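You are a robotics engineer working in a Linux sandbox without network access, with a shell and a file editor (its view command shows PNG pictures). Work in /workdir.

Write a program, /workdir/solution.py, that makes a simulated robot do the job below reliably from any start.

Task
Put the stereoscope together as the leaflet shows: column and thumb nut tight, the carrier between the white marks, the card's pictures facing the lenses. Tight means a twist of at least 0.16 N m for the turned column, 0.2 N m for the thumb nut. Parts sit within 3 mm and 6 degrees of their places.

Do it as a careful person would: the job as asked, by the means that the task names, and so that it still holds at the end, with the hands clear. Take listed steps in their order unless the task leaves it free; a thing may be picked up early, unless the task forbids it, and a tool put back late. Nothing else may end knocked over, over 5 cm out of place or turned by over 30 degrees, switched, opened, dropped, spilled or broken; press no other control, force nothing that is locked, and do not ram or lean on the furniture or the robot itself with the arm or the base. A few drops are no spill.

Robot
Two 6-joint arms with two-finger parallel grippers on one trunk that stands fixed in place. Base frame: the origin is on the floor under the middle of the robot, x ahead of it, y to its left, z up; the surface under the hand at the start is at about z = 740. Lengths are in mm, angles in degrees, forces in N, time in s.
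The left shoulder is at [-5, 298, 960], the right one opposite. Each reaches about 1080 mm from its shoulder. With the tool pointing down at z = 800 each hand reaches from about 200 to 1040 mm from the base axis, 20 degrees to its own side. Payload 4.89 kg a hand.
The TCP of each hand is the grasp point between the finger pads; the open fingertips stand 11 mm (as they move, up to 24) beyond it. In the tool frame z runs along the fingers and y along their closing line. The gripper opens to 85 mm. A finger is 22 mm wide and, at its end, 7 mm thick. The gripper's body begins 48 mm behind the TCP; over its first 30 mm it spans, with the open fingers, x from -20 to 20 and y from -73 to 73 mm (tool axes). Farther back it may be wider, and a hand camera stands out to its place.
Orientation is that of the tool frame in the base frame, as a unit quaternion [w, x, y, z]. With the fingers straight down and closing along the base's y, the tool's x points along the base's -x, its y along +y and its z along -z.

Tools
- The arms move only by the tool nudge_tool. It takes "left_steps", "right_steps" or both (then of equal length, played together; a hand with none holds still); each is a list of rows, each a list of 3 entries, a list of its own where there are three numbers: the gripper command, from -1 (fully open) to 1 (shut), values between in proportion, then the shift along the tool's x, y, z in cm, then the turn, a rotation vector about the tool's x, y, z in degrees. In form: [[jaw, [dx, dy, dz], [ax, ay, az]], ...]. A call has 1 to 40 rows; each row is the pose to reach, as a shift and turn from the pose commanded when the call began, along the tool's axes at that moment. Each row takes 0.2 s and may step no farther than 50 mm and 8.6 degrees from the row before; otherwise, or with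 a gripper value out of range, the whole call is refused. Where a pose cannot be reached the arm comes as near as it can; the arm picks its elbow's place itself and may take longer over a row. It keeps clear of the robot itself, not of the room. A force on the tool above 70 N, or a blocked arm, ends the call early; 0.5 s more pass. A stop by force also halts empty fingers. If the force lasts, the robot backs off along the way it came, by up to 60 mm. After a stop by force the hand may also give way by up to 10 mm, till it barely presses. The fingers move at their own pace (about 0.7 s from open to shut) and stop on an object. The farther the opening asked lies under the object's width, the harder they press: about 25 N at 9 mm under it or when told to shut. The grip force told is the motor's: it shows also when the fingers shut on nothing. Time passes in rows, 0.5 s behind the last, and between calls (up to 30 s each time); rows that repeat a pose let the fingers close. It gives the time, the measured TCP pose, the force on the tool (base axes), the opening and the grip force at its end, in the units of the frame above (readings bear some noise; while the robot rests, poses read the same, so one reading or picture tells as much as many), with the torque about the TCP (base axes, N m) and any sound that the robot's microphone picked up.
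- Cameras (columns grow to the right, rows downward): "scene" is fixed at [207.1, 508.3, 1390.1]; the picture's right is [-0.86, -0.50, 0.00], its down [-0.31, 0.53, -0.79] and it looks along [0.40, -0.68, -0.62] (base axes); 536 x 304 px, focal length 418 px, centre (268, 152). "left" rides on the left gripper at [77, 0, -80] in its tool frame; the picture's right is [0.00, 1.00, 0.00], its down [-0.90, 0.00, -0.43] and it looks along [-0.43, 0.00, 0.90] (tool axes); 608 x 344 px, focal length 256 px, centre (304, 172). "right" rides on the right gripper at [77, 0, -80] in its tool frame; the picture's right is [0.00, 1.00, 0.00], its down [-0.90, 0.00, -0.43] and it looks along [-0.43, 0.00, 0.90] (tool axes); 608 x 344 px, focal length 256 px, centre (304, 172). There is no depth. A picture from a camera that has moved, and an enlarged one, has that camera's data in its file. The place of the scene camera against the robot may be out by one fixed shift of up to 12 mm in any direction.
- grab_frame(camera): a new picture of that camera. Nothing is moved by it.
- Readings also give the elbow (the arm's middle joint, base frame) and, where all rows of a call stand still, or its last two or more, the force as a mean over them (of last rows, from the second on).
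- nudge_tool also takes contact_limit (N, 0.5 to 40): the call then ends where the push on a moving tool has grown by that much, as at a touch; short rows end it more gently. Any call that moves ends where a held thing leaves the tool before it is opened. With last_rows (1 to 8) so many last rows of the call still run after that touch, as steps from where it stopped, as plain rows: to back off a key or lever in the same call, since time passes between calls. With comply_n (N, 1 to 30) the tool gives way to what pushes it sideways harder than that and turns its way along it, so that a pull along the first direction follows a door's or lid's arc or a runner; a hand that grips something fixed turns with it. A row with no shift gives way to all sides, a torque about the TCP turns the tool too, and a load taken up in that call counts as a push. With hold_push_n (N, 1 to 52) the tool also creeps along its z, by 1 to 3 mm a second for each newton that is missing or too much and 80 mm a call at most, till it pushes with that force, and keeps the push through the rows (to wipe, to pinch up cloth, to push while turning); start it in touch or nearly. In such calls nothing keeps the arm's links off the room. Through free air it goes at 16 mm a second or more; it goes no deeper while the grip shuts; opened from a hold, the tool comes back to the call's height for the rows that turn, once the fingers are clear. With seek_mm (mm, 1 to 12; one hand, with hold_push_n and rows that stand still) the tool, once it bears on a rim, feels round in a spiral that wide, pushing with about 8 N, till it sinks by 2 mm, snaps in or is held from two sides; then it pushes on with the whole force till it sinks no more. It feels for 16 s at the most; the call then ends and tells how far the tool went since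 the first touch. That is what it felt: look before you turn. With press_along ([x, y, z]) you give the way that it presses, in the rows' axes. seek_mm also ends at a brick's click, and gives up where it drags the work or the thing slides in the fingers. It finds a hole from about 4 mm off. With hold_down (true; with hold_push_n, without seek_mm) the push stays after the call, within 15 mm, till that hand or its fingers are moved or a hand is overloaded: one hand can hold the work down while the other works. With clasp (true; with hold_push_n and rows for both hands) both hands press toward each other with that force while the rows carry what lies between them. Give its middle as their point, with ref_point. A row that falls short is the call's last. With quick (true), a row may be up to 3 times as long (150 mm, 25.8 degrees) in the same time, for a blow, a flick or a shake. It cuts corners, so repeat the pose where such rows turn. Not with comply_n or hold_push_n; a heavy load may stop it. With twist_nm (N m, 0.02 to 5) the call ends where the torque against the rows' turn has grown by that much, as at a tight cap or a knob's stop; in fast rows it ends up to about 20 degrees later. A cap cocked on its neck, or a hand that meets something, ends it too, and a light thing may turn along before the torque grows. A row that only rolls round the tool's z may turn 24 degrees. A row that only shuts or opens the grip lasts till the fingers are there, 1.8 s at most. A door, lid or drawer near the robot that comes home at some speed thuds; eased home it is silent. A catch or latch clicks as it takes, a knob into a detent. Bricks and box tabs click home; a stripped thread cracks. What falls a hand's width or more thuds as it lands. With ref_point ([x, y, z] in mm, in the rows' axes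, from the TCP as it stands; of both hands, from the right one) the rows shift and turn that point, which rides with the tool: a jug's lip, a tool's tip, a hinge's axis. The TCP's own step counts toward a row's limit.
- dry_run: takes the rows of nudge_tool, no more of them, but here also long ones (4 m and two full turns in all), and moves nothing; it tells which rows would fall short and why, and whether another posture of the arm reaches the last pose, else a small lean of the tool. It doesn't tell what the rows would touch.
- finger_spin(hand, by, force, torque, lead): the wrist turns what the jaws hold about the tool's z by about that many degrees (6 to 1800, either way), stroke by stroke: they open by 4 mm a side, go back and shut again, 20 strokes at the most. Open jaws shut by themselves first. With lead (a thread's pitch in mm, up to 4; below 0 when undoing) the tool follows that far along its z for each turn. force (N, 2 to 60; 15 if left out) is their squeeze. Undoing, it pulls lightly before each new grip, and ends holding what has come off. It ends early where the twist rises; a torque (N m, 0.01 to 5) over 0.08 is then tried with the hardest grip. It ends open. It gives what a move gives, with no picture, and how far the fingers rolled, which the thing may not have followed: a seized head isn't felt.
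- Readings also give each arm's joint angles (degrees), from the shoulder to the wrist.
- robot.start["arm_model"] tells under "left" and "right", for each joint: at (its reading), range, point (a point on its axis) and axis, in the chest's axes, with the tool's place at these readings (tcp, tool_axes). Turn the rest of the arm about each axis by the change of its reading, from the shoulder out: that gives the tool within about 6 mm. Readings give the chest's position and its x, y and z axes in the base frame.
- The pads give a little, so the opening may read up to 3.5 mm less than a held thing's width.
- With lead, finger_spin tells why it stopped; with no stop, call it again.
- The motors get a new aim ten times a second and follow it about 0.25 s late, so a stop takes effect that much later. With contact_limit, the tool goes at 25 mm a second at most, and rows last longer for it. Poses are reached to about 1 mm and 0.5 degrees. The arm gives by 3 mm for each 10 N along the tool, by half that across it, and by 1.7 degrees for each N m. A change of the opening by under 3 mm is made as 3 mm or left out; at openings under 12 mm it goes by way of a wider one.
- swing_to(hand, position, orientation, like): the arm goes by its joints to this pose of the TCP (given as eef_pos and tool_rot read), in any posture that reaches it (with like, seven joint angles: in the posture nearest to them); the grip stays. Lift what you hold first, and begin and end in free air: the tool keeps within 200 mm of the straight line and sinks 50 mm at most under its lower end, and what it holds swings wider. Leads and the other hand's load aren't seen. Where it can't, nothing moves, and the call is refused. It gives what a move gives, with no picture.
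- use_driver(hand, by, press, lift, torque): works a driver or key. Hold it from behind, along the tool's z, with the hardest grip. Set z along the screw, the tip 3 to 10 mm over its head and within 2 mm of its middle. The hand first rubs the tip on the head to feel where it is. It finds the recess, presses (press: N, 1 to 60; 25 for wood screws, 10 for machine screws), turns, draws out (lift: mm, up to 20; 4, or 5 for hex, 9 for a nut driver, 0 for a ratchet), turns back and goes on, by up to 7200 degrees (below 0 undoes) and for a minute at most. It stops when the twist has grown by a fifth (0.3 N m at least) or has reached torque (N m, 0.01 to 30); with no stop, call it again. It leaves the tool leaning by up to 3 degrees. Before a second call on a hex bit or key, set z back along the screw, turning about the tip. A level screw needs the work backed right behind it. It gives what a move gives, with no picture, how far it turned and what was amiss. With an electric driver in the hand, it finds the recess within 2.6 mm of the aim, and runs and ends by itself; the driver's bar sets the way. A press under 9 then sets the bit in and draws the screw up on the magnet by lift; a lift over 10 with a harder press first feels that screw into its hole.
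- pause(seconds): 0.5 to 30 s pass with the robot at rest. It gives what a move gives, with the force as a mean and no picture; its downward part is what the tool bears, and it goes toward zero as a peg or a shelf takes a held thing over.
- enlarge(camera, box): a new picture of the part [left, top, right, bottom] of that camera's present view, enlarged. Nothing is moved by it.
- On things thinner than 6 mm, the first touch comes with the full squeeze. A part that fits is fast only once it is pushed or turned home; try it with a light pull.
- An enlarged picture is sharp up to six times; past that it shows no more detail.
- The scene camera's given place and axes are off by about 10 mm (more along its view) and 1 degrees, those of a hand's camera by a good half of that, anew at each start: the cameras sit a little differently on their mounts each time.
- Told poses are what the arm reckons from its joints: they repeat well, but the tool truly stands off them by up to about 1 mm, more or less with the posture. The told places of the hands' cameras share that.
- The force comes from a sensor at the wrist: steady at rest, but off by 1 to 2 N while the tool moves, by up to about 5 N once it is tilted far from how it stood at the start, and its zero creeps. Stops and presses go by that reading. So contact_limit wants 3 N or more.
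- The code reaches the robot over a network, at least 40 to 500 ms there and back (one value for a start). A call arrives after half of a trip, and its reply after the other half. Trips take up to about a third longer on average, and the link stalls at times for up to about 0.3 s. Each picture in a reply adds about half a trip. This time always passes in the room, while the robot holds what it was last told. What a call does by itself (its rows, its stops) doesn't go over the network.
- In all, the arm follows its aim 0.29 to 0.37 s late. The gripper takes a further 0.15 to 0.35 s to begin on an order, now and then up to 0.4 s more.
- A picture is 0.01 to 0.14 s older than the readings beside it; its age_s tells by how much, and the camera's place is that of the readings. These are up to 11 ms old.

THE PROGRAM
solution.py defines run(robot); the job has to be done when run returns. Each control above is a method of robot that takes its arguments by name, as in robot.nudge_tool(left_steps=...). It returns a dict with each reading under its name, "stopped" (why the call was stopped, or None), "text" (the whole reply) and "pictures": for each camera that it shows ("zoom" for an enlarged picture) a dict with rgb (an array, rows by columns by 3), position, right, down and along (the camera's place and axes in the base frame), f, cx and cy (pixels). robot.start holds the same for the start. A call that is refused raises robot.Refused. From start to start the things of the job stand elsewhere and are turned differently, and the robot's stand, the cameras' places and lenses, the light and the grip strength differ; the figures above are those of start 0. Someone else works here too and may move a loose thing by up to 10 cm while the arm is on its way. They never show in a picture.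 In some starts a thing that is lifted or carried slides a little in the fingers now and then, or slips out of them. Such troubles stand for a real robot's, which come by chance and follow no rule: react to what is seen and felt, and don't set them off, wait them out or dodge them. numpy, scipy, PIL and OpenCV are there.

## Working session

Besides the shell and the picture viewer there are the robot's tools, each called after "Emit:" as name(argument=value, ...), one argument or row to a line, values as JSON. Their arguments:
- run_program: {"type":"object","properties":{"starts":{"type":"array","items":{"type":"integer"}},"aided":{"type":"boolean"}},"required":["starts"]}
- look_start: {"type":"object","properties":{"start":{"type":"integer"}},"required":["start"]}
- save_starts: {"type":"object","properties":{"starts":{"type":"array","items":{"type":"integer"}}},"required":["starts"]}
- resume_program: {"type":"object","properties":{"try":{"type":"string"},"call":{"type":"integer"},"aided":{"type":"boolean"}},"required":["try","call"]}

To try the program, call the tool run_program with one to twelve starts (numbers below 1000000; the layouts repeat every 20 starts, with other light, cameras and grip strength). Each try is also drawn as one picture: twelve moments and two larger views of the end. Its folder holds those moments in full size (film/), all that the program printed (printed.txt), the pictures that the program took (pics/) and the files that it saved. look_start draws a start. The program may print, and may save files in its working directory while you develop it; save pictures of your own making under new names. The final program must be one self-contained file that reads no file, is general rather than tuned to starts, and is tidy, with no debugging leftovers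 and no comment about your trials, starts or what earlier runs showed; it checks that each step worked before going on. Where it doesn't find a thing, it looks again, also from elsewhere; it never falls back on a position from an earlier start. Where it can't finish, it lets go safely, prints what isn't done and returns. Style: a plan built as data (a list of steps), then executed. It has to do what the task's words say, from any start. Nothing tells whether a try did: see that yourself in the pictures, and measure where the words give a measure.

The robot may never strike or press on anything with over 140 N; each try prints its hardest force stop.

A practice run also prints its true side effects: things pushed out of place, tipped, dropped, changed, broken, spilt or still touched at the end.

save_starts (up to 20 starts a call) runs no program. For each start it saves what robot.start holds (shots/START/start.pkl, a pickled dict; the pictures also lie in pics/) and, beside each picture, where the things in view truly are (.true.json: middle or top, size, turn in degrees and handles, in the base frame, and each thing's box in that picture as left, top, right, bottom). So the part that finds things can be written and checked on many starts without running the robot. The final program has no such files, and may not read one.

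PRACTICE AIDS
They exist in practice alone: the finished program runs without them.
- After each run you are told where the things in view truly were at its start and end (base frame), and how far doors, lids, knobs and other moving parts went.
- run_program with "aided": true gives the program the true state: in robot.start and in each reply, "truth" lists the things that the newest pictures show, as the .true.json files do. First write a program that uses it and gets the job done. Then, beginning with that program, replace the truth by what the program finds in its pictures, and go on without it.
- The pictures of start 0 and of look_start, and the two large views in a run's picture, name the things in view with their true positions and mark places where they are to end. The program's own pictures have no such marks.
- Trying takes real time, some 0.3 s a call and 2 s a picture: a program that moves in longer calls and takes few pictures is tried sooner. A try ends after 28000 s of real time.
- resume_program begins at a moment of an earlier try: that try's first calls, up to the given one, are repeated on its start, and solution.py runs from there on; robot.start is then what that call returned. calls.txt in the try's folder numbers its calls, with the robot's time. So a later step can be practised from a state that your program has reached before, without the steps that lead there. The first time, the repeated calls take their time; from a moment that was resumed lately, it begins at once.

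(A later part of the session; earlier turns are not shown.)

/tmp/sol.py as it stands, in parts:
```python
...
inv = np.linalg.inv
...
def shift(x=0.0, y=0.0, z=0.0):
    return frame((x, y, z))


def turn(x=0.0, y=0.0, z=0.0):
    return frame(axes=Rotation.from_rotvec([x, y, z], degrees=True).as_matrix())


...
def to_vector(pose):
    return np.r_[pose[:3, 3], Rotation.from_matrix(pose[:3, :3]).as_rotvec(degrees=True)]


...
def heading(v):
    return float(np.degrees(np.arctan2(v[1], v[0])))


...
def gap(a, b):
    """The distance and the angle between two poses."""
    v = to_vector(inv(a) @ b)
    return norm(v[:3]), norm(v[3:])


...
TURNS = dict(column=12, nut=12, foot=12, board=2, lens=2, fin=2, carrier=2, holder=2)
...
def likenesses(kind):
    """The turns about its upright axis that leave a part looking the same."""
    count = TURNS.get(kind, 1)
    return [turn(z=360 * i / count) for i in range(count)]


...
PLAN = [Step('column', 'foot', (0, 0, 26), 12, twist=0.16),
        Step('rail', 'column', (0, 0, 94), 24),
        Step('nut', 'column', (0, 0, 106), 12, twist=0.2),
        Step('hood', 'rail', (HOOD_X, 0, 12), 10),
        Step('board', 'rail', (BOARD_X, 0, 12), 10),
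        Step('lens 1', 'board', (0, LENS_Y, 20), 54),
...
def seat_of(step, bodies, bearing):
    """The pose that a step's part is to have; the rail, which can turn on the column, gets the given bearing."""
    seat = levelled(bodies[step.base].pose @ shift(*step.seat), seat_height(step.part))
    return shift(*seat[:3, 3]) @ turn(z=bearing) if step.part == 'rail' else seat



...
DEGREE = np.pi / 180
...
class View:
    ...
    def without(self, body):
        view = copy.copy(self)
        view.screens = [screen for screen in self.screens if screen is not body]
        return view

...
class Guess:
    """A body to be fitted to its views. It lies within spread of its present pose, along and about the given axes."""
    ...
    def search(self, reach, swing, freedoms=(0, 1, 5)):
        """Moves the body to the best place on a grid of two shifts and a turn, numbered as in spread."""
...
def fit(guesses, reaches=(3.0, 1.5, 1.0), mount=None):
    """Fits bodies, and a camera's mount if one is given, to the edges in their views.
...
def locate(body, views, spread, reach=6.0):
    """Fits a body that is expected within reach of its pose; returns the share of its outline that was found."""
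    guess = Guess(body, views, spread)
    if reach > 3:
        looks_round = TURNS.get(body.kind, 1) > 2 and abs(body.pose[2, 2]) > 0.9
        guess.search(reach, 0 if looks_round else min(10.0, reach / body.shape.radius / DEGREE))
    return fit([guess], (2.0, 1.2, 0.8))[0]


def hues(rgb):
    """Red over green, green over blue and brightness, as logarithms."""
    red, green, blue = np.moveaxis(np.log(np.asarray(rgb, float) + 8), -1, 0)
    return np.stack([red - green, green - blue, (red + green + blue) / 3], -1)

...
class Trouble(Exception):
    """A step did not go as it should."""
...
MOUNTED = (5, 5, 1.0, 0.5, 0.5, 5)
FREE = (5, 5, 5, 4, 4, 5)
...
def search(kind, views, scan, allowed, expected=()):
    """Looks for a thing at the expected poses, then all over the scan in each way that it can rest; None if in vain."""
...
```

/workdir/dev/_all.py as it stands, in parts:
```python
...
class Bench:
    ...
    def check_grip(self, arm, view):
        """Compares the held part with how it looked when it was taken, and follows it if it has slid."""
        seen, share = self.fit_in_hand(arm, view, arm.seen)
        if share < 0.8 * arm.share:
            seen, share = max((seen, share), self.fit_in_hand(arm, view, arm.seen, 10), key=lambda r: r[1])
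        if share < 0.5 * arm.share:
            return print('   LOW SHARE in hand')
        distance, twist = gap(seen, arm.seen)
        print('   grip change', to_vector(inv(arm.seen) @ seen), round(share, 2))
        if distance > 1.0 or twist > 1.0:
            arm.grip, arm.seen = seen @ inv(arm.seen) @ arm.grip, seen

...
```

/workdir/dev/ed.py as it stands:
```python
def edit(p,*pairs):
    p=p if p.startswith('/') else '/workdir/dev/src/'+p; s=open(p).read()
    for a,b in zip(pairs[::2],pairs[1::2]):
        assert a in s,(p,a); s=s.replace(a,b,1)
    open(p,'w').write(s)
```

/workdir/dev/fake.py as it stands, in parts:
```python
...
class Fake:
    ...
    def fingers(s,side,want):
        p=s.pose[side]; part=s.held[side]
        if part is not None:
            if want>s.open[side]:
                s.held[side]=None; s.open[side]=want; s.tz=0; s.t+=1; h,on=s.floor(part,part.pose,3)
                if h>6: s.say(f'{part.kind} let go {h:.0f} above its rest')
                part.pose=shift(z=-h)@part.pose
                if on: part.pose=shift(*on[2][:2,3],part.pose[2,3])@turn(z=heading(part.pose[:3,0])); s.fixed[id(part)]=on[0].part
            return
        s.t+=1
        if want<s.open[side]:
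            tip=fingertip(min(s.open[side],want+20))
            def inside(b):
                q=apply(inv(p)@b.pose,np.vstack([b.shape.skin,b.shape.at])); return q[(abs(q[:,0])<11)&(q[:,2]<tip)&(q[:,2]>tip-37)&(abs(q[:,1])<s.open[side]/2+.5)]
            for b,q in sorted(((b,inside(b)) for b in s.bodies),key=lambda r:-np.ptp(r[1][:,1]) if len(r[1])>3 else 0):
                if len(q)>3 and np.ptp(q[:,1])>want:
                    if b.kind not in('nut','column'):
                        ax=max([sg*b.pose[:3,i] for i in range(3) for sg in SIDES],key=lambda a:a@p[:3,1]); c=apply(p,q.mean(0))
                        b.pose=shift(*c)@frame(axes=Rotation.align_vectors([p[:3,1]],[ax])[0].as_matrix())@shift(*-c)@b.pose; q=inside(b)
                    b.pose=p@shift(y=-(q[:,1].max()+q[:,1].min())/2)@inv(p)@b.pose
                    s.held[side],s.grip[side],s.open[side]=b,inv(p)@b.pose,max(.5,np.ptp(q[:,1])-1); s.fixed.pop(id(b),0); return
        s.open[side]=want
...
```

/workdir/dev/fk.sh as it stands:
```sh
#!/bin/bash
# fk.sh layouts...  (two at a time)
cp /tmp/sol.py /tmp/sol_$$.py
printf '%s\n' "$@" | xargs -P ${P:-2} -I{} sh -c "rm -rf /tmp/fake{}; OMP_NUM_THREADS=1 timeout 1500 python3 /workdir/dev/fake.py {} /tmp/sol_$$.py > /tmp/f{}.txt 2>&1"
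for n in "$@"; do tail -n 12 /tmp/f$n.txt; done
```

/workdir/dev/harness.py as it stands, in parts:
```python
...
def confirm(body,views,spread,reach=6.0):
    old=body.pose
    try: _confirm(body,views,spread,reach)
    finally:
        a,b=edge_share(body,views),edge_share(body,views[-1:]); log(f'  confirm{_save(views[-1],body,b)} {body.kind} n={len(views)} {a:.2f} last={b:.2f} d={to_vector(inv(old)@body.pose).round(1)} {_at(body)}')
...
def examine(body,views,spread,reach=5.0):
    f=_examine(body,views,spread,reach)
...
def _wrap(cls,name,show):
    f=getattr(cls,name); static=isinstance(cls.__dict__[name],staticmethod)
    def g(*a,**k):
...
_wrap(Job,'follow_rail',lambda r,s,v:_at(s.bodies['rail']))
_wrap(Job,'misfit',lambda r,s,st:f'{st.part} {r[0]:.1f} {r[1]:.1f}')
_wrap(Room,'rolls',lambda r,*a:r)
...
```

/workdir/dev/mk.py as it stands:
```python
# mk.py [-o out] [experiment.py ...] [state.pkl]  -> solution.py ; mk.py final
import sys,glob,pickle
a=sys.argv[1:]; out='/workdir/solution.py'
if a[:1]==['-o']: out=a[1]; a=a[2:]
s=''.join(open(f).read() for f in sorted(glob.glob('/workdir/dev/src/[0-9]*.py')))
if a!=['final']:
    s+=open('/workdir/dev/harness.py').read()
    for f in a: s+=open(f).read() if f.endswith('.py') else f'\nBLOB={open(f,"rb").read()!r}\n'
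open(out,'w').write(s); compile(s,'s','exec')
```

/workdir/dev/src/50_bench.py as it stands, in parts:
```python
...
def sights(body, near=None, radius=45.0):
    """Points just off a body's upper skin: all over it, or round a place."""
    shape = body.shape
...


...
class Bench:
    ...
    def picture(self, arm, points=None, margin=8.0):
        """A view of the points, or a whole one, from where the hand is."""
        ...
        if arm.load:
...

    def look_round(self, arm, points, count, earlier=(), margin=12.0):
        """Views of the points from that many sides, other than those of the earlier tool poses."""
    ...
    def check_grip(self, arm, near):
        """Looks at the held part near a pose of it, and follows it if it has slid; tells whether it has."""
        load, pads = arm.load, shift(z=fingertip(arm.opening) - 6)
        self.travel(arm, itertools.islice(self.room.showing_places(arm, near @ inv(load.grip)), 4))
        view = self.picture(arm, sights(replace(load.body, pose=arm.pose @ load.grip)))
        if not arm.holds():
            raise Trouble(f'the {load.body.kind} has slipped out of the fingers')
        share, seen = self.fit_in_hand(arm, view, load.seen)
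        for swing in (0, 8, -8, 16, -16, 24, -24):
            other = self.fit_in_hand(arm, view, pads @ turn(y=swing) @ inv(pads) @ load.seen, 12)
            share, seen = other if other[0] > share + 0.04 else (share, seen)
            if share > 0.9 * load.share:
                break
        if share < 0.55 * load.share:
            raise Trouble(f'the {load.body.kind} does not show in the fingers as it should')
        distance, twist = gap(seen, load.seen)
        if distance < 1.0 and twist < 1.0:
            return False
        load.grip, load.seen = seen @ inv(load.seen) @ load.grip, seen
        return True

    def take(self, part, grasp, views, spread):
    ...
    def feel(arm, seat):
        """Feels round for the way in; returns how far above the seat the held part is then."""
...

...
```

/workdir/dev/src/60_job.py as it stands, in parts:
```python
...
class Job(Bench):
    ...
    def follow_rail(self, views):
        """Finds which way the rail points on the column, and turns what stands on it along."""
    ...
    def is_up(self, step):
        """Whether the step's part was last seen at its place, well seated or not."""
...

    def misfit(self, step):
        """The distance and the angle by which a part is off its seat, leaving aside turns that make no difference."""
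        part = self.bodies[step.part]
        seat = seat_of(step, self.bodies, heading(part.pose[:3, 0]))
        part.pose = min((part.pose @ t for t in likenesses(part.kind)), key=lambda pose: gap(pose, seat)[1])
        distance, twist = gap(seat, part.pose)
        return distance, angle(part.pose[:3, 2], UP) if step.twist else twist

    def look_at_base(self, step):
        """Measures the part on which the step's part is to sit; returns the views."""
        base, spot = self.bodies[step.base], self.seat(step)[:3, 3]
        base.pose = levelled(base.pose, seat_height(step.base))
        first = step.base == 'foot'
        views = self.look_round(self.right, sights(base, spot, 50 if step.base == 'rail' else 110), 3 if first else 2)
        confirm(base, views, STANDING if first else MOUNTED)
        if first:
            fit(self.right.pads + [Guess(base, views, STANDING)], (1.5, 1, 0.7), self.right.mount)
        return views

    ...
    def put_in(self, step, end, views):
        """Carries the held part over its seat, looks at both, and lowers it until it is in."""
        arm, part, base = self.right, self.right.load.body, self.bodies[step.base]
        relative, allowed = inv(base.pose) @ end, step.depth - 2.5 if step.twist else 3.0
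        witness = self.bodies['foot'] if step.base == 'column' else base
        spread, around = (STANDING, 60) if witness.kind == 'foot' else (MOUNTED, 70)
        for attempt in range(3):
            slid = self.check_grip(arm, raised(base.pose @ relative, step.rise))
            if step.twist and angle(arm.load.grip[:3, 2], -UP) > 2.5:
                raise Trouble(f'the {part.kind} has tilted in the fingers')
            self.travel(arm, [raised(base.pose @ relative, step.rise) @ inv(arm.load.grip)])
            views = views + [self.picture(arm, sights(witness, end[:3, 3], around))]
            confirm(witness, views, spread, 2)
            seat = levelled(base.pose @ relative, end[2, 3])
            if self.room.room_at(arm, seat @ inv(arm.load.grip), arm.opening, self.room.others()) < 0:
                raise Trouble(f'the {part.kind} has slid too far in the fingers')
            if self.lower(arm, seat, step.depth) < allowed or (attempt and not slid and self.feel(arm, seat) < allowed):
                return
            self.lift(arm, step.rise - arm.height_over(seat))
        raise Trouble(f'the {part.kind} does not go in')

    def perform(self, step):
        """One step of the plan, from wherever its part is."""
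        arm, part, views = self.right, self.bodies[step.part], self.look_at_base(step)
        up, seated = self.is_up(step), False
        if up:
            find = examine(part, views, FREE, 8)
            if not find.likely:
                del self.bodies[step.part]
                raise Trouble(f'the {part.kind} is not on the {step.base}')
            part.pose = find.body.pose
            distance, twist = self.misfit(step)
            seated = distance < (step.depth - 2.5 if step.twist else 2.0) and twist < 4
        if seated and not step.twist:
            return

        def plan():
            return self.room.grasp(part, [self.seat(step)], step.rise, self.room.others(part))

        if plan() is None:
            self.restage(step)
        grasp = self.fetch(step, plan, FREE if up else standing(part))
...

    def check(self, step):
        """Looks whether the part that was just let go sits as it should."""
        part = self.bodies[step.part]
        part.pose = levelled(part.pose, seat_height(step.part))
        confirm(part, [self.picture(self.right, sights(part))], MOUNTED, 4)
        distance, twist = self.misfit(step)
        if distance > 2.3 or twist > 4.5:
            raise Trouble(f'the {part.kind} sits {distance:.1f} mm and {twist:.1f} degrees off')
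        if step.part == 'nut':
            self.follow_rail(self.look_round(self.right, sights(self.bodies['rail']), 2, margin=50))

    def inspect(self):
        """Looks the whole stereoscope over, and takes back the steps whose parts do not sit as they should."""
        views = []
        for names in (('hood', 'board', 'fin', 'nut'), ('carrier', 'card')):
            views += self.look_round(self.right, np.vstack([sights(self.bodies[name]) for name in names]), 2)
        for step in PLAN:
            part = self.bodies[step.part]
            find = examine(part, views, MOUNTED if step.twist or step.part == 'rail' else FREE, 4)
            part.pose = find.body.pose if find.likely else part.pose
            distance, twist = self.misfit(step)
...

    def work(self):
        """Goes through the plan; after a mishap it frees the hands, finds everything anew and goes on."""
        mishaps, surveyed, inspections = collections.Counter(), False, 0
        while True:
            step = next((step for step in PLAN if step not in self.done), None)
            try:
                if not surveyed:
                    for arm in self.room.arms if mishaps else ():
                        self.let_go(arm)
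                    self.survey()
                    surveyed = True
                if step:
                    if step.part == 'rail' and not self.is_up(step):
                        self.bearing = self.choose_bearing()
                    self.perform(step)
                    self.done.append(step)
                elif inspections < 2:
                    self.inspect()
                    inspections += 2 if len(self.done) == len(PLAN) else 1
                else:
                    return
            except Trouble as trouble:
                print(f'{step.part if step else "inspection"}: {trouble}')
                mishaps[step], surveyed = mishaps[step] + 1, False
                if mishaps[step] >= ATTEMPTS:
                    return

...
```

```bash
cd /workdir; cat > /tmp/e.py <<'EOF'
exec(open('/workdir/dev/ed.py').read())
edit('/workdir/dev/fake.py',"max(.5,np.ptp(q[:,1])-1)","max(1.9,np.ptp(q[:,1])-1)")
edit('20_vision.py',
"""    guess = Guess(body, views, spread)
    if reach > 3:
        looks_round = TURNS.get(body.kind, 1) > 2 and abs(body.pose[2, 2]) > 0.9
        guess.search(reach, 0 if looks_round else min(10.0, reach / body.shape.radius / DEGREE))
    return fit([guess], (2.0, 1.2, 0.8))[0]
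""","""    guess = Guess(body, views, spread)
    share, near = fit([guess], (2.0, 1.2, 0.8))[0], body.pose
    if reach > 3:
        looks_round = TURNS.get(body.kind, 1) > 2 and abs(body.pose[2, 2]) > 0.9
        guess.search(reach, 0 if looks_round else min(10.0, reach / body.shape.radius / DEGREE))
        farther = fit([guess], (2.0, 1.2, 0.8))[0] if max(gap(near, body.pose)) > 0.5 else 0.0
        if farther > share + 0.02:
            return farther
    body.pose = near
    return share
""")
s=open('/workdir/dev/src/60_job.py').read()
a=s.index("    def check(self, step):"); b=s.index("    def work(self):")
s=s[:a]+'''    def check(self, step):
        """Looks whether the part that was just let go sits as it should."""
        part = self.bodies[step.part]
        if not self.observe(step, [self.picture(self.right, sights(part))]):
            raise Trouble(f'the {part.kind} does not show on the {step.base}')
        if not self.fits(step):
            raise Trouble(f'the {part.kind} does not sit well')
        if step.part == 'nut':
            self.follow_rail(self.look_round(self.right, sights(self.bodies['rail']), 2, margin=50))

    def inspect(self):
        """Looks the whole stereoscope over, and takes back the steps whose parts do not sit as they should."""
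        views = []
        for names in (('hood', 'board', 'fin', 'nut'), ('carrier', 'card')):
            views += self.look_round(self.right, np.vstack([sights(self.bodies[name]) for name in names]), 2)
        confirm(self.bodies['rail'], views, MOUNTED)
        self.done = [step for step in PLAN if step.base != 'rail' and step.base in ('foot', 'column')
                     or (self.observe(step, views) and self.fits(step))]

'''+s[b:]
a=s.index("    def misfit(self, step):"); b=s.index("    def look_at_base(self, step):")
s=s[:a]+'''    def own_seat(self, step):
        """The seat of a part that is up, turned like the part as far as that makes no difference."""
        pose = self.bodies[step.part].pose
        seat = seat_of(step, self.bodies, heading(pose[:3, 0]))
        if step.twist:
            return shift(*seat[:3, 3]) @ turn(z=heading(pose[:3, 0]))
        return min((seat @ t for t in likenesses(self.bodies[step.part].kind)), key=lambda other: gap(pose, other)[1])

    def fits(self, step, slack=2.4):
        distance, twist = gap(self.own_seat(step), self.bodies[step.part].pose)
        return distance < slack and twist < 4.5

    def observe(self, step, views):
        """Finds how a part that is up sits, with more views if these leave doubt; tells whether it is there at all."""
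        part = self.bodies[step.part]
        for more in (0, 2):
            added = self.look_round(self.right, sights(part), more, [view.tool for view in views[-2:]])
            views = views + added
            seen = [view.without(part) for view in added or views]
            find = examine(replace(part, pose=self.own_seat(step)), seen, MOUNTED, 2)
            other = examine(part, seen, FREE, 8)
            find = other if other.edges > find.edges + 0.08 else find
            if find.likely and (more or max(gap(find.body.pose, self.own_seat(step))) < 2):
                part.pose = find.body.pose
                return True
        return False

'''+s[b:]
open('/workdir/dev/src/60_job.py','w').write(s)
edit('60_job.py',
"""        up, seated = self.is_up(step), False
        if up:
            find = examine(part, views, FREE, 8)
            if not find.likely:
                del self.bodies[step.part]
                raise Trouble(f'the {part.kind} is not on the {step.base}')
            part.pose = find.body.pose
            distance, twist = self.misfit(step)
            seated = distance < (step.depth - 2.5 if step.twist else 2.0) and twist < 4
""","""        up = self.is_up(step)
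        if up and not self.observe(step, views):
            del self.bodies[step.part]
            raise Trouble(f'the {part.kind} is not on the {step.base}')
        seated = up and (self.fits(step, step.depth - 2.5) if step.twist else self.fits(step))
""",
"        for attempt in range(3):\n            slid = self.check_grip","        for _ in range(3):\n            self.check_grip",
" or (attempt and not slid and self.feel(arm, seat) < allowed):"," or self.feel(arm, seat) < allowed:",
"""        self.done = [step for step in PLAN if step.base != 'rail' and step.base in ('foot', 'column')
                     or (self.observe(step, views) and self.fits(step))]""",
"""        self.done = PLAN[:3] + [step for step in PLAN[3:] if self.observe(step, views) and self.fits(step)]""")
edit('50_bench.py',
"and follows it if it has slid; tells whether it has.","and follows it if it has slid.",
"""        distance, twist = gap(seen, load.seen)
        if distance < 1.0 and twist < 1.0:
            return False
        load.grip, load.seen = seen @ inv(load.seen) @ load.grip, seen
        return True
""","""        if max(gap(seen, load.seen)) > 1.0:
            load.grip, load.seen = seen @ inv(load.seen) @ load.grip, seen
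""")
edit('/workdir/dev/harness.py',"_wrap(Job,'misfit',lambda r,s,st:f'{st.part} {r[0]:.1f} {r[1]:.1f}')","_wrap(Job,'fits',lambda r,s,st,*a:f'{st.part} {r} {to_vector(inv(s.own_seat(st))@s.bodies[st.part].pose).round(1)}')")
EOF
python3 /tmp/e.py; python3 dev/mk.py -o /tmp/sol.py; dev/fk.sh 0 1
```

```text
The stereoscope is put together.
FAKE END 0 placed 10 sim 729 calls 358 pics 123 cpu 122 []
The stereoscope is put together.
FAKE END 1 placed 10 sim 659 calls 324 pics 111 cpu 133 []
```

```bash
cd /workdir; python3 dev/mk.py; (P=1 nice dev/fk.sh 2 3 4 5 6 7 8 9 10 11 12 13 14 15 16 18 19 > /tmp/fk.txt 2>&1 &)
```

```text
(no output)
```

Emit:
run_program(
  starts=[41],
)

```text
start 41: the program ran to its end; ended at 1115 s after 518 calls; force stops 0; side effects: none; picture: runs/023_start41/film.png
truly, at the start (base frame, mm): iron foot middle [572.0, -172.0, 759.0], turned -26.0 degrees; slide rail middle [911.0, -205.0, 751.0], turned -90.0 degrees; eye hood middle [574.0, 179.0, 771.0], turned 109.0 degrees; lens board middle [798.0, -88.0, 777.0], turned -51.0 degrees; framed lens middle [737.0, -399.0, 779.0], turned -11.0 degrees; framed lens middle [719.0, -488.0, 779.0], turned -11.0 degrees; dividing fin middle [747.0, -218.0, 770.0], turned 87.0 degrees; card carrier middle [827.0, 79.0, 769.0], turned -27.0 degrees; stereo card middle [797.0, -457.0, 790.0], turned -11.0 degrees; turned column middle [632.0, -306.0, 799.0], turned -74.0 degrees; thumb nut middle [534.0, -302.0, 747.0], turned -98.0 degrees; slotted holder middle [762.0, -450.0, 748.0], turned -101.0 degrees; new wheel middle [655.0, 325.0, 764.0], turned -90.0 degrees
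truly, at the end (base frame, mm): iron foot middle [611.0, -164.0, 759.0], turned -66.0 degrees; slide rail middle [614.0, -154.0, 871.0], turned 75.0 degrees; eye hood middle [499.0, -370.0, 763.0], turned 66.0 degrees; lens board middle [482.0, -291.0, 774.0], turned -117.0 degrees; framed lens middle [489.0, -324.0, 785.0], turned 64.0 degrees; framed lens middle [527.0, -278.0, 758.0], turned -122.0 degrees; dividing fin middle [597.0, -215.0, 902.0], turned -105.0 degrees; card carrier middle [635.0, -71.0, 889.0], turned -105.0 degrees; stereo card middle [841.0, -464.0, 741.0], turned 168.0 degrees; turned column middle [611.0, -164.0, 825.0], turned 73.0 degrees; thumb nut middle [611.0, -164.0, 879.0], turned 31.0 degrees; slotted holder middle [575.0, -436.0, 772.0], turned 43.0 degrees
lens 1: the lens does not go in
lens 1: the lens is not where it was
card: the carrier is not where it was
card: there is no way to take the card
card: there is no way to take the card
card: there is no way to take the card
card: there is no way to take the card
Not done: card
```

View /workdir/runs/023_start41/film.png

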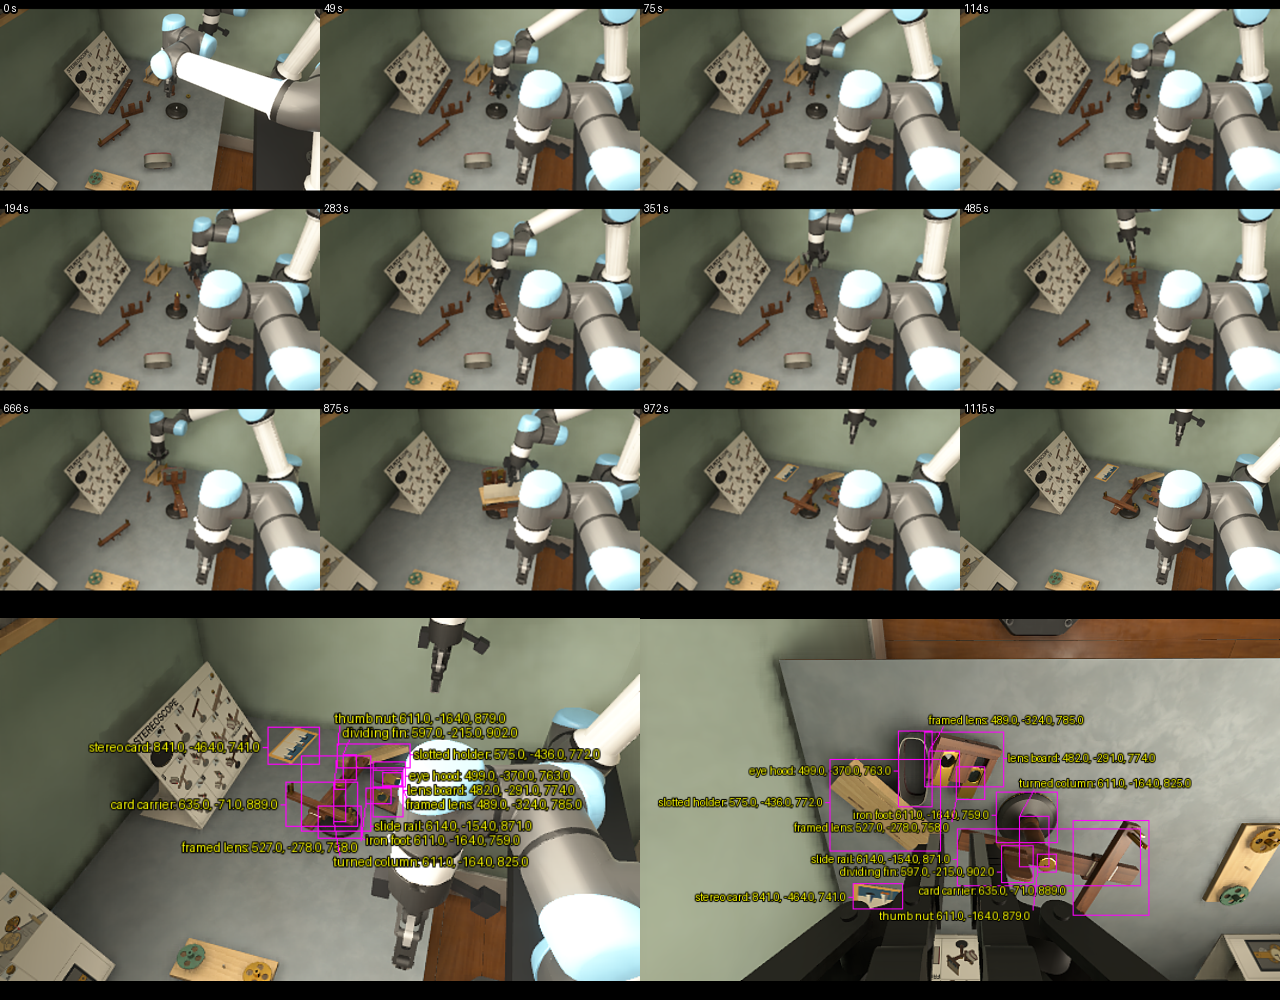

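```bash
cd /workdir; cat /tmp/fk.txt; tail -qn1 /tmp/f?.txt /tmp/f??.txt; ls runs/023_start41 | grep -v "^fit" | head -40;  grep -v "^    call" runs/023_start41/log.txt | cut -c1-190 | head -120
```

```text
The stereoscope is put together.
FAKE END 2 placed 10 sim 690 calls 339 pics 116 cpu 81 []
FAKE: board hits hood call 167
The stereoscope is put together.
FAKE END 3 placed 10 sim 643 calls 318 pics 111 cpu 91 ['board hits hood']
The stereoscope is put together.
FAKE END 4 placed 10 sim 645 calls 318 pics 111 cpu 76 []
FAKE: board hits hood call 167
card: the card does not go in
The stereoscope is put together.
FAKE END 5 placed 10 sim 873 calls 439 pics 155 cpu 105 ['board hits hood']
FAKE: board hits hood call 192
card: the card does not sit well
The stereoscope is put together.
FAKE END 6 placed 10 sim 816 calls 413 pics 151 cpu 145 ['board hits hood']
The stereoscope is put together.
FAKE END 7 placed 10 sim 701 calls 346 pics 121 cpu 82 []
FAKE: hand hits rail call 164
The stereoscope is put together.
FAKE END 8 placed 10 sim 644 calls 318 pics 111 cpu 92 ['hand hits rail']
The stereoscope is put together.
FAKE END 9 placed 10 sim 680 calls 333 pics 116 cpu 114 []
The stereoscope is put together.
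FAKE END 10 placed 10 sim 638 calls 317 pics 111 cpu 89 []
The stereoscope is put together.
FAKE END 11 placed 10 sim 647 calls 319 pics 111 cpu 72 []
column: there is no way to take the column
column: there is no way to take the column
column: there is no way to take the column
column: there is no way to take the column
column: there is no way to take the column
Not done: column, rail, nut, hood, board, lens 1, lens 2, fin, carrier, card
FAKE END 12 placed 0 sim 227 calls 132 pics 59 cpu 65 []
FAKE: board hits hood call 182
card: the card does not sit well
The stereoscope is put together.
FAKE END 13 placed 10 sim 853 calls 442 pics 154 cpu 96 ['board hits hood']
The stereoscope is put together.
FAKE END 14 placed 10 sim 675 calls 334 pics 118 cpu 109 []
The stereoscope is put together.
FAKE END 15 placed 10 sim 636 calls 317 pics 111 cpu 116 []
column: there is no way to take the column
column: there is no way to take the column
column: there is no way to take the column
column: there is no way to take the column
column: there is no way to take the column
Not done: column, rail, nut, hood, board, lens 1, lens 2, fin, carrier, card
FAKE END 16 placed 0 sim 241 calls 137 pics 59 cpu 88 []
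fin: the fin does not show on the rail
FAKE: beyond the joints call 268
fin: there is no free way for the right arm
fin: there is no free way for the right arm
fin: there is no free way for the right arm
fin: there is no free way for the right arm
Not done: fin, carrier, card
FAKE END 18 placed 8 sim 554 calls 273 pics 94 cpu 88 ['beyond the joints']
FAKE: board hits hood call 206
The stereoscope is put together.
FAKE END 19 placed 10 sim 742 calls 365 pics 125 cpu 93 ['board hits hood']
FAKE END 0 placed 10 sim 729 calls 358 pics 123 cpu 122 []
FAKE END 1 placed 10 sim 659 calls 324 pics 111 cpu 133 []
FAKE END 2 placed 10 sim 690 calls 339 pics 116 cpu 81 []
FAKE END 3 placed 10 sim 643 calls 318 pics 111 cpu 91 ['board hits hood']
FAKE END 4 placed 10 sim 645 calls 318 pics 111 cpu 76 []
FAKE END 5 placed 10 sim 873 calls 439 pics 155 cpu 105 ['board hits hood']
FAKE END 6 placed 10 sim 816 calls 413 pics 151 cpu 145 ['board hits hood']
FAKE END 7 placed 10 sim 701 calls 346 pics 121 cpu 82 []
FAKE END 8 placed 10 sim 644 calls 318 pics 111 cpu 92 ['hand hits rail']
FAKE END 9 placed 10 sim 680 calls 333 pics 116 cpu 114 []
FAKE END 19 placed 10 sim 742 calls 365 pics 125 cpu 93 ['board hits hood']
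FAKE END 10 placed 10 sim 638 calls 317 pics 111 cpu 89 []
FAKE END 11 placed 10 sim 647 calls 319 pics 111 cpu 72 []
FAKE END 12 placed 0 sim 227 calls 132 pics 59 cpu 65 []
FAKE END 13 placed 10 sim 853 calls 442 pics 154 cpu 96 ['board hits hood']
FAKE END 14 placed 10 sim 675 calls 334 pics 118 cpu 109 []
FAKE END 15 placed 10 sim 636 calls 317 pics 111 cpu 116 []
FAKE END 16 placed 0 sim 241 calls 137 pics 59 cpu 88 []
FAKE END 18 placed 8 sim 554 calls 273 pics 94 cpu 88 ['beyond the joints']
FAKE END 19 placed 10 sim 742 calls 365 pics 125 cpu 93 ['board hits hood']
calls.txt
film
film.png
log.txt
pics
printed.txt
solution.py
state_022_column.pkl
state_062_rail.pkl
state_087_nut.pkl
state_147_hood.pkl
state_172_board.pkl
state_196_lens1.pkl
state_238_trouble.pkl
state_265_lens1.pkl
state_274_trouble.pkl
state_293_lens1.pkl
state_319_lens2.pkl
state_347_fin.pkl
state_371_carrier.pkl
state_395_card.pkl
state_414_trouble.pkl
state_442_card.pkl
state_446_trouble.pkl
state_465_card.pkl
state_469_trouble.pkl
state_488_card.pkl
state_492_trouble.pkl
state_511_card.pkl
state_515_trouble.pkl
tcps.pkl
  calibrate: right [ 1.38  0.98 -5.47  0.33  0.08  0.16] [0.79, 0.78] cpu=5.1
  examine foot n=8 e=0.75 c=0.70 d=[-0.9 -1.  -1.5 -0.   0.2  0.4] at=[ 568.9 -170.7  738.5] yaw=-14.6 tilt=0.2
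  examine holder n=8 e=0.58 c=0.63 d=[ 3.9 -2.8 -2.4 -0.1 -0.2 -1. ] at=[ 759.3 -449.4  737.6] yaw=-11.3 tilt=0.2
  examine leaflet n=8 e=0.64 c=0.76 d=[-1.4  2.2  0.2 -0.   0.   0.6] at=[ 952.2 -239.4  740.2] yaw=-1.4 tilt=0.0
  examine rail n=8 e=0.71 c=0.65 d=[-1.4  0.1 -1.   0.   0.   0.6] at=[ 909.1 -194.6  739. ] yaw=-89.4 tilt=0.0
  examine hood n=8 e=0.67 c=0.54 d=[  0.8   0.5  -1.3   0.1   0.1 178.3] at=[570.7 180.4 738.7] yaw=109.1 tilt=0.1
  examine nut n=8 e=0.70 c=0.54 d=[-0.8 -1.8 -0.6 -0.  -0.  -0.1] at=[ 529.7 -300.5  739.4] yaw=-15.1 tilt=0.0
  examine column n=8 e=0.73 c=0.61 d=[-1.  -0.9 -2.  -0.   0.1  0.7] at=[ 628.8 -305.6  738. ] yaw=-14.3 tilt=0.1
  examine carrier n=8 e=0.67 c=0.52 d=[-0.9  0.2 -1.4  0.1  0.  -0.4] at=[824.3  82.5 738.6] yaw=-26.7 tilt=0.1
  examine board n=8 e=0.59 c=0.53 d=[-1.7  1.9 -1.9 -0.   0.1 -0.4] at=[795.4 -86.5 738.1] yaw=-50.4 tilt=0.1
  examine fin n=8 e=0.71 c=0.62 d=[ 2.4  0.3 -1.1 -0.  -0.  -2.5] at=[ 744.3 -217.4  738.9] yaw=-92.5 tilt=0.0
  examine card n=8 e=0.81 c=0.76 d=[ 0.2 -0.9 -2.3  0.1  1.8 -0.3] at=[ 793.7 -457.2  741.4] yaw=-11.6 tilt=1.6
  examine lens n=8 e=0.70 c=0.74 d=[ 0.2 -0.3 -0.7  0.1  0.7  1.3] at=[ 733.9 -398.8  742.7] yaw=-10.0 tilt=0.5
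  examine lens n=8 e=0.76 c=0.71 d=[-0.2  0.1 -0.9  0.4  1.   2. ] at=[ 716.  -486.6  742.6] yaw=-9.3 tilt=0.9
  survey: wall -578.0 mount [ 1.38  0.23 -4.93 -0.08  0.08  0.15] cpu=17.2
===== column t 34.5 call 22
  confirm#1 foot n=3 0.78 last=0.76 d=[ 0.4 -0.3 -1.1  0.   0.   1.5] at=[ 571.8 -171.5  738.9] yaw=-12.6 tilt=0.1
  examine#2 column n=1 e=0.83 c=0.72 d=[-0.7 -0.2 -0.   0.  -0.  -0.4] at=[ 630.6 -305.9  737.8] yaw=-14.9 tilt=0.0
  confirm#3 column n=2 0.74 last=0.69 d=[ 0.6 -0.1  1.1 -0.   0.1  0.6] at=[ 631.2 -306.1  738.9] yaw=-14.3 tilt=0.2
  confirm#4 column n=3 0.76 last=0.78 d=[ 0.1 -0.1  0.1  0.   0.  -0.5] at=[ 631.2 -306.2  739.1] yaw=-14.8 tilt=0.2
  take: right (0, 0, 75) reach 18 lean 0 cost 0.01 opening 28.7 share 0.84 
  rolls: (-160, 160) 
  grip#5 column share=0.84/0.84 change=[ 0. -0.  0. -0.  0.  0.] seen-grip=[ 0.5 -0.  -0.9  0.  -0.1 -0. ]
  confirm#6 foot n=4 0.88 last=0.89 d=[-0.  -0.   0.1  0.   0.   0.3] at=[ 571.6 -171.4  739.9] yaw=-11.1 tilt=0.1
  lower: 2.8 [-0.2  0.2  2.8 -0.   0.1  0.1] 
  examine#7 column n=1 e=0.81 c=0.54 d=[-0.3 -0.1 -0.8 -0.1  0.1  0. ] at=[ 572.  -171.4  765.2] yaw=172.7 tilt=0.1
  examine#8 column n=1 e=0.82 c=0.56 d=[-0.4 -0.4 -1.7 -0.1 -0.  -0.1] at=[ 572.2 -171.4  764.3] yaw=172.6 tilt=0.1
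  fits: column True [-0.3 -0.1 -0.8 -0.1  0.1  0. ] 
  choose_bearing: 120.0 cpu=26.0
===== rail t 134.9 call 62
  confirm#9 column n=2 0.81 last=0.80 d=[ 0.7 -0.1 -1.  -0.1 -0.1  0.7] at=[ 571.3 -171.2  765. ] yaw=173.3 tilt=0.2
  examine#10 rail n=1 e=0.86 c=0.75 d=[ 1.1  0.2  0.7 -0.  -0.1  0. ] at=[ 911.5 -195.7  739. ] yaw=-89.8 tilt=0.1
  confirm#11 rail n=2 0.86 last=0.84 d=[-0.5 -0.1  0.7  0.   0.  -0. ] at=[ 911.4 -195.2  739.7] yaw=-89.8 tilt=0.1
  confirm#12 rail n=3 0.84 last=0.78 d=[ 0.2 -0.1 -0.  -0.   0.1 -0. ] at=[ 911.3 -195.3  739.6] yaw=-89.8 tilt=0.0
  take: right (12, 0, 8) reach 5.5 lean 0 cost 0.57 opening 32.0 share 0.85 
  grip#13 rail share=0.89/0.85 change=[ 0. -0.  0. -0. -0.  0.] seen-grip=[ 0.1 -0.  -0.1  0.   0.4  0.1]
  confirm#14 foot n=3 0.84 last=0.83 d=[-0.2  0.4  0.5  0.  -0.  -0.2] at=[ 571.5 -171.   740.4] yaw=-11.3 tilt=0.1
  lower: -0.0 [-0.   0.4 -0.   0.2  0.  -0.1] 
  examine#15 rail n=1 e=0.84 c=0.51 d=[-0.2  0.3 -0.7 -0.   0.   0.2] at=[ 571.4 -171.6  859.3] yaw=120.1 tilt=0.0
  examine#16 rail n=1 e=0.84 c=0.51 d=[-0.2 -0.1 -1.   0.1  0.1  0.2] at=[ 571.4 -171.7  858.9] yaw=120.1 tilt=0.3
  fits: rail True [-0.1  0.3 -0.7 -0.   0.   0. ] 
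===== nut t 206.1 call 87
  confirm#17 column n=2 0.72 last=0.71 d=[-0.4  0.1 -0.3  0.  -0.   0.8] at=[ 571.7 -171.3  765.7] yaw=174.1 tilt=0.0
  examine#18 nut n=1 e=0.85 c=0.72 d=[-0.3 -1.6 -0.  -0.   0.  -0.9] at=[ 532.1 -302.3  738.8] yaw=-16.0 tilt=0.0
  confirm#19 nut n=2 0.85 last=0.86 d=[ 0.8  0.8  1.5  0.   0.  -0.9] at=[ 533.1 -301.7  740.2] yaw=-16.9 tilt=0.0
  confirm#20 nut n=3 0.88 last=0.89 d=[-0.1  0.   0.1 -0.   0.  -1.1] at=[ 533.  -301.7  740.3] yaw=-18.0 tilt=0.0
  take: right (0, 0, 9) reach 5.5 lean 0 cost 0.19 opening 26.4 share 0.90 
  rolls: (-160, 160) 
  grip#21 nut share=0.90/0.90 change=[ 0.6  0.  -3.2  0.  -0.9  0. ] seen-grip=[ 1.4 -0.  -1.6 -0.  -1.1 -0. ]
  confirm#22 foot n=3 0.86 last=0.88 d=[-0.  -0.3  0.2  0.   0.   0.2] at=[ 571.4 -171.4  740.6] yaw=-11.1 tilt=0.2
  lower: 7.1 [0.  0.4 7.1 0.1 0.1 0.1] 
  examine#23 nut n=1 e=0.89 c=0.29 d=[-0.2 -0.2 -0.2 -0.   0.  -0.5] at=[ 572.  -171.1  871.8] yaw=171.9 tilt=0.0
  examine#24 nut n=1 e=0.90 c=0.30 d=[-0.8 -1.4 -1.7 -1.   0.6  0. ] at=[ 572.7 -170.4  870.3] yaw=172.5 tilt=1.2
  examine#25 nut n=2 e=0.87 c=0.54 d=[-0.4  0.3  0.3  0.   0.1 -0.1] at=[ 572.1 -171.6  872.3] yaw=172.3 tilt=0.1
  examine#26 nut n=2 e=0.86 c=0.53 d=[-0.5 -0.1  0.3  0.4  0.8  0. ] at=[ 572.3 -171.7  872.3] yaw=172.5 tilt=0.9
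  fits: nut True [-0.4  0.3  0.3  0.   0.1 -0. ] 
  follow_rail: at=[ 571.6 -171.5  860.3] yaw=114.7 tilt=0.3 
===== hood t 342.9 call 147
  confirm#27 rail n=2 0.81 last=0.80 d=[ 0.5 -0.1  0.4  0.  -0.1 -0.1] at=[ 571.5 -171.   860.4] yaw=114.5 tilt=0.1
  examine#28 hood n=1 e=0.67 c=0.82 d=[-1.4  0.2  0.2 -0.  -0.   0.1] at=[573.2 178.3 739.6] yaw=109.2 tilt=0.2
  confirm#29 hood n=2 0.69 last=0.70 d=[ 0.2  0.2  0.4  0.   0.1 -0.1] at=[573.  178.4 740. ] yaw=109.1 tilt=0.1
  confirm#30 hood n=3 0.71 last=0.70 d=[-0.  -0.2  0.   0.   0.1 -0. ] at=[573.2 178.5 740. ] yaw=109.0 tilt=0.1
  take: right (0, 0, 60) reach 14 lean 0 cost 0.04 opening 46.8 share 0.72 
  grip#31 hood share=0.72/0.72 change=[ 0.  0.  0. -0. -0.  0.] seen-grip=[-0.2  0.4 -0.7  0.6  0.2 -0.2]
  confirm#32 rail n=3 0.83 last=0.75 d=[-0.  -0.1 -0.2  0.   0.1  0. ] at=[ 571.6 -171.   860.2] yaw=114.5 tilt=0.1
  lower: 0.2 [-0.3  0.2  0.2 -0.1 -0.1 -0.2] 
  examine#33 hood n=1 e=0.74 c=0.76 d=[-0.2 -0.5 -0.1 -0.   0.  -0.5] at=[ 621.1 -278.3  871.9] yaw=114.1 tilt=0.0
  examine#34 hood n=1 e=0.76 c=0.75 d=[-0.8 -0.4 -0.6  0.6  1.1 -0.3] at=[ 621.2 -279.2  871.6] yaw=114.1 tilt=1.1
  fits: hood True [-0.2 -0.5 -0.1 -0.   0.  -0.5] 
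===== board t 385.8 call 172
  confirm#35 rail n=2 0.85 last=0.83 d=[-0.2 -0.  -0.  -0.1 -0.   0.1] at=[ 571.7 -171.2  860. ] yaw=114.6 tilt=0.1
  examine#36 board n=1 e=0.81 c=0.61 d=[ 1.3 -0.9 -0.2 -0.1 -0.2 -0.1] at=[797.4 -89.  738.4] yaw=-50.6 tilt=0.2
  confirm#37 board n=2 0.75 last=0.71 d=[ 0.4 -0.4  1.  -0.   0.   0.1] at=[797.4 -88.4 739.3] yaw=129.5 tilt=0.2
  confirm#38 board n=3 0.75 last=0.76 d=[-0.1  0.1 -0.2  0.  -0.  -0.1] at=[797.4 -88.5 739.1] yaw=129.4 tilt=0.2
  take: right (0, 0, 69) reach 5 lean 0 cost 0.15 opening 13.9 share 0.80 
  grip#39 board share=0.81/0.80 change=[ 0. -0.  0. -0. -0. -0.] seen-grip=[ 0.2 -0.8 -0.6 -0.5 -0.2 -0.1]
  confirm#40 rail n=3 0.82 last=0.80 d=[-0.1  0.  -0.1 -0.1 -0.   0. ] at=[ 571.7 -171.3  859.9] yaw=114.6 tilt=0.3
  lower: -0.4 [-0.2 -0.4 -0.4 -0.3 -0.1  0.1] 
  examine#41 board n=1 e=0.79 c=0.46 d=[ 0.5 -0.9 -0.8 -0.2 -0.3  0.1] at=[ 607.7 -247.7  871.2] yaw=114.7 tilt=0.4
  examine#42 board n=1 e=0.79 c=0.46 d=[ 0.8 -0.8 -0.8  0.1 -0.3 -0. ] at=[ 607.8 -247.6  870.9] yaw=114.7 tilt=0.5
  fits: board True [ 0.5 -0.9 -0.8 -0.2 -0.3  0.1] 
===== lens 1 t 424.7 call 196
  confirm#43 board n=2 0.79 last=0.80 d=[-0.3  0.2 -0.5 -0.  -0.1  0.1] at=[ 607.6 -248.1  871.5] yaw=114.8 tilt=0.1
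  examine#44 lens n=1 e=0.77 c=0.55 d=[ 0.7 -2.9  0.2 -0.1 -0.7 -1.4] at=[ 736.2 -401.4  743.3] yaw=-10.9 tilt=0.2
  confirm#45 lens n=2 0.82 last=0.88 d=[ 0.6 -2.8  0.8 -0.3 -0.2  0.2] at=[ 736.2 -398.5  744.2] yaw=169.3 tilt=0.6
  confirm#46 lens n=3 0.87 last=0.91 d=[-0.1  0.3  0.4  0.2  0.1 -0.2] at=[ 736.2 -398.9  744.5] yaw=169.1 tilt=0.4
  take: right (0, 0, 60) reach 4 lean 12 cost 1.08 opening 6.0 share 0.84 
  grip#47 lens share=0.87/0.84 change=[-0.   1.  -0.2  1.3  0.  -0. ] seen-grip=[-0.4 -1.7 -0.7 -1.2  0.3  0. ]
  confirm#48 board n=3 0.80 last=0.74 d=[ 0.1 -0.3 -0.1 -0.2 -0.1 -0. ] at=[ 607.8 -247.8  871.5] yaw=114.8 tilt=0.3
  lower: 52.2 [-0.2 -0.1 52.2  0.   0.2 -0.2] 
  feel: 52.1 [-0.4 -2.3 52.1  0.3 -0.1 -0.8] 
  grip#49 lens share=0.84/0.84 change=[-0.  0.  0. -0.  0. -0.] seen-grip=[-0.4 -1.7 -0.7 -1.2  0.3  0. ]
  confirm#50 board n=4 0.76 last=0.59 d=[ 0.  -0.1 -0.1 -0.1 -0.  -0. ] at=[ 607.9 -247.8  871.4] yaw=114.7 tilt=0.3
  lower: 51.8 [-0.1  0.  51.8  0.2 -0.2  0. ] 
  feel: 51.8 [-1.4 -2.6 51.8  0.1  0.2 -0.7] 
  grip#51 lens share=0.81/0.84 change=[-0.  0.  0. -0.  0. -0.] seen-grip=[-0.4 -1.7 -0.7 -1.2  0.3  0. ]
  confirm#52 board n=5 0.76 last=0.74 d=[ 0.1 -0.1 -0.  -0.  -0.1 -0. ] at=[ 607.9 -247.7  871.3] yaw=114.7 tilt=0.4
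  lower: 54.4 [-0.  -0.5 54.4 -0.  -0.   0.2] 
  feel: 54.4 [-0.9 -3.1 54.4  0.1  0.1 -0.8] 
#### lens 1: the lens does not go in
  grip#53 lens share=0.83/0.84 change=[ 0.4 -0.3 -1.2 -1.  -0.4 -0.1] seen-grip=[-0.4 -1.7 -0.7 -1.2  0.3  0. ]
  lower: 1.0 [ 0.1  0.2  1.  -0.1 -0.   0.1] 
  examine foot n=8 e=0.74 c=0.63 d=[2.1 1.2 0.  0.  0.1 0. ] at=[ 573.7 -170.6  740.6] yaw=-11.1 tilt=0.2
  follow_rail: at=[ 572.4 -171.2  861.1] yaw=115.3 tilt=0.4 cpu=4.1
  examine holder n=8 e=0.59 c=0.67 d=[ 2.2  0.7  0.9  0.  -0.   0.2] at=[ 764.7 -449.9  738.7] yaw=-10.9 tilt=0.3
  examine leaflet n=8 e=0.62 c=0.75 d=[4.5 0.1 0.2 0.1 0.  0.3] at=[ 956.7 -239.4  740.4] yaw=-1.1 tilt=0.1
  examine carrier n=8 e=0.68 c=0.53 d=[ 1.7  1.5  0.6 -0.   0.  -0.1] at=[828.1  81.2 739.5] yaw=-26.9 tilt=0.1
  examine fin n=8 e=0.77 c=0.64 d=[-0.2  2.1  0.1  0.   0.  -0.6] at=[ 749.  -217.5  738.8] yaw=-93.1 tilt=0.1
  examine card n=8 e=0.82 c=0.81 d=[0.1 1.6 1.8 0.5 0.6 0.5] at=[ 795.1 -454.5  744.9] yaw=-10.7 tilt=2.9
  examine lens n=8 e=0.66 c=0.72 d=[-0.5 -2.4  0.1  0.7 -0.8  1.3] at=[ 736.9 -396.8  745.6] yaw=170.5 tilt=1.0
  examine lens n=8 e=0.75 c=0.66 d=[ 2.5  0.7  0.8 -0.4 -0.6 -0.7] at=[ 721.1 -486.2  744.1] yaw=-9.8 tilt=0.1
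  survey: wall -578.0 mount [ 1.26 -0.46 -4.73 -0.45  0.15  0.16] cpu=11.6
===== lens 1 t 582.7 call 265
  confirm#54 board n=2 0.83 last=0.74 d=[-0.7  1.3 -0.9 -0.1  0.2 -0.8] at=[ 608.6 -248.4  871.1] yaw=114.6 tilt=0.3
  examine#55 lens n=1 e=0.83 c=0.23 d=[ 0.3  1.3 -0.1 -0.1  0.6 -2.6] at=[ 736.4 -398.   745.6] yaw=167.9 tilt=0.4
  examine#56 lens n=2 e=0.87 c=0.26 d=[ 1.6  2.2 -0.6  0.4 -0.  -1.7] at=[ 735.  -398.7  745.1] yaw=168.8 tilt=1.3
#### lens 1: the lens is not where it was
  examine foot n=8 e=0.75 c=0.64 d=[-0.   0.1  0.2  0.   0.1  0.3] at=[ 573.7 -170.5  740.8] yaw=-10.9 tilt=0.3
  follow_rail: at=[ 572.5 -171.2  861.1] yaw=115.2 tilt=0.4 cpu=5.3
  examine holder n=8 e=0.59 c=0.66 d=[-0.3  0.3  0.6  0.  -0.  -0.1] at=[ 764.5 -449.6  739.3] yaw=-11.0 tilt=0.3
```

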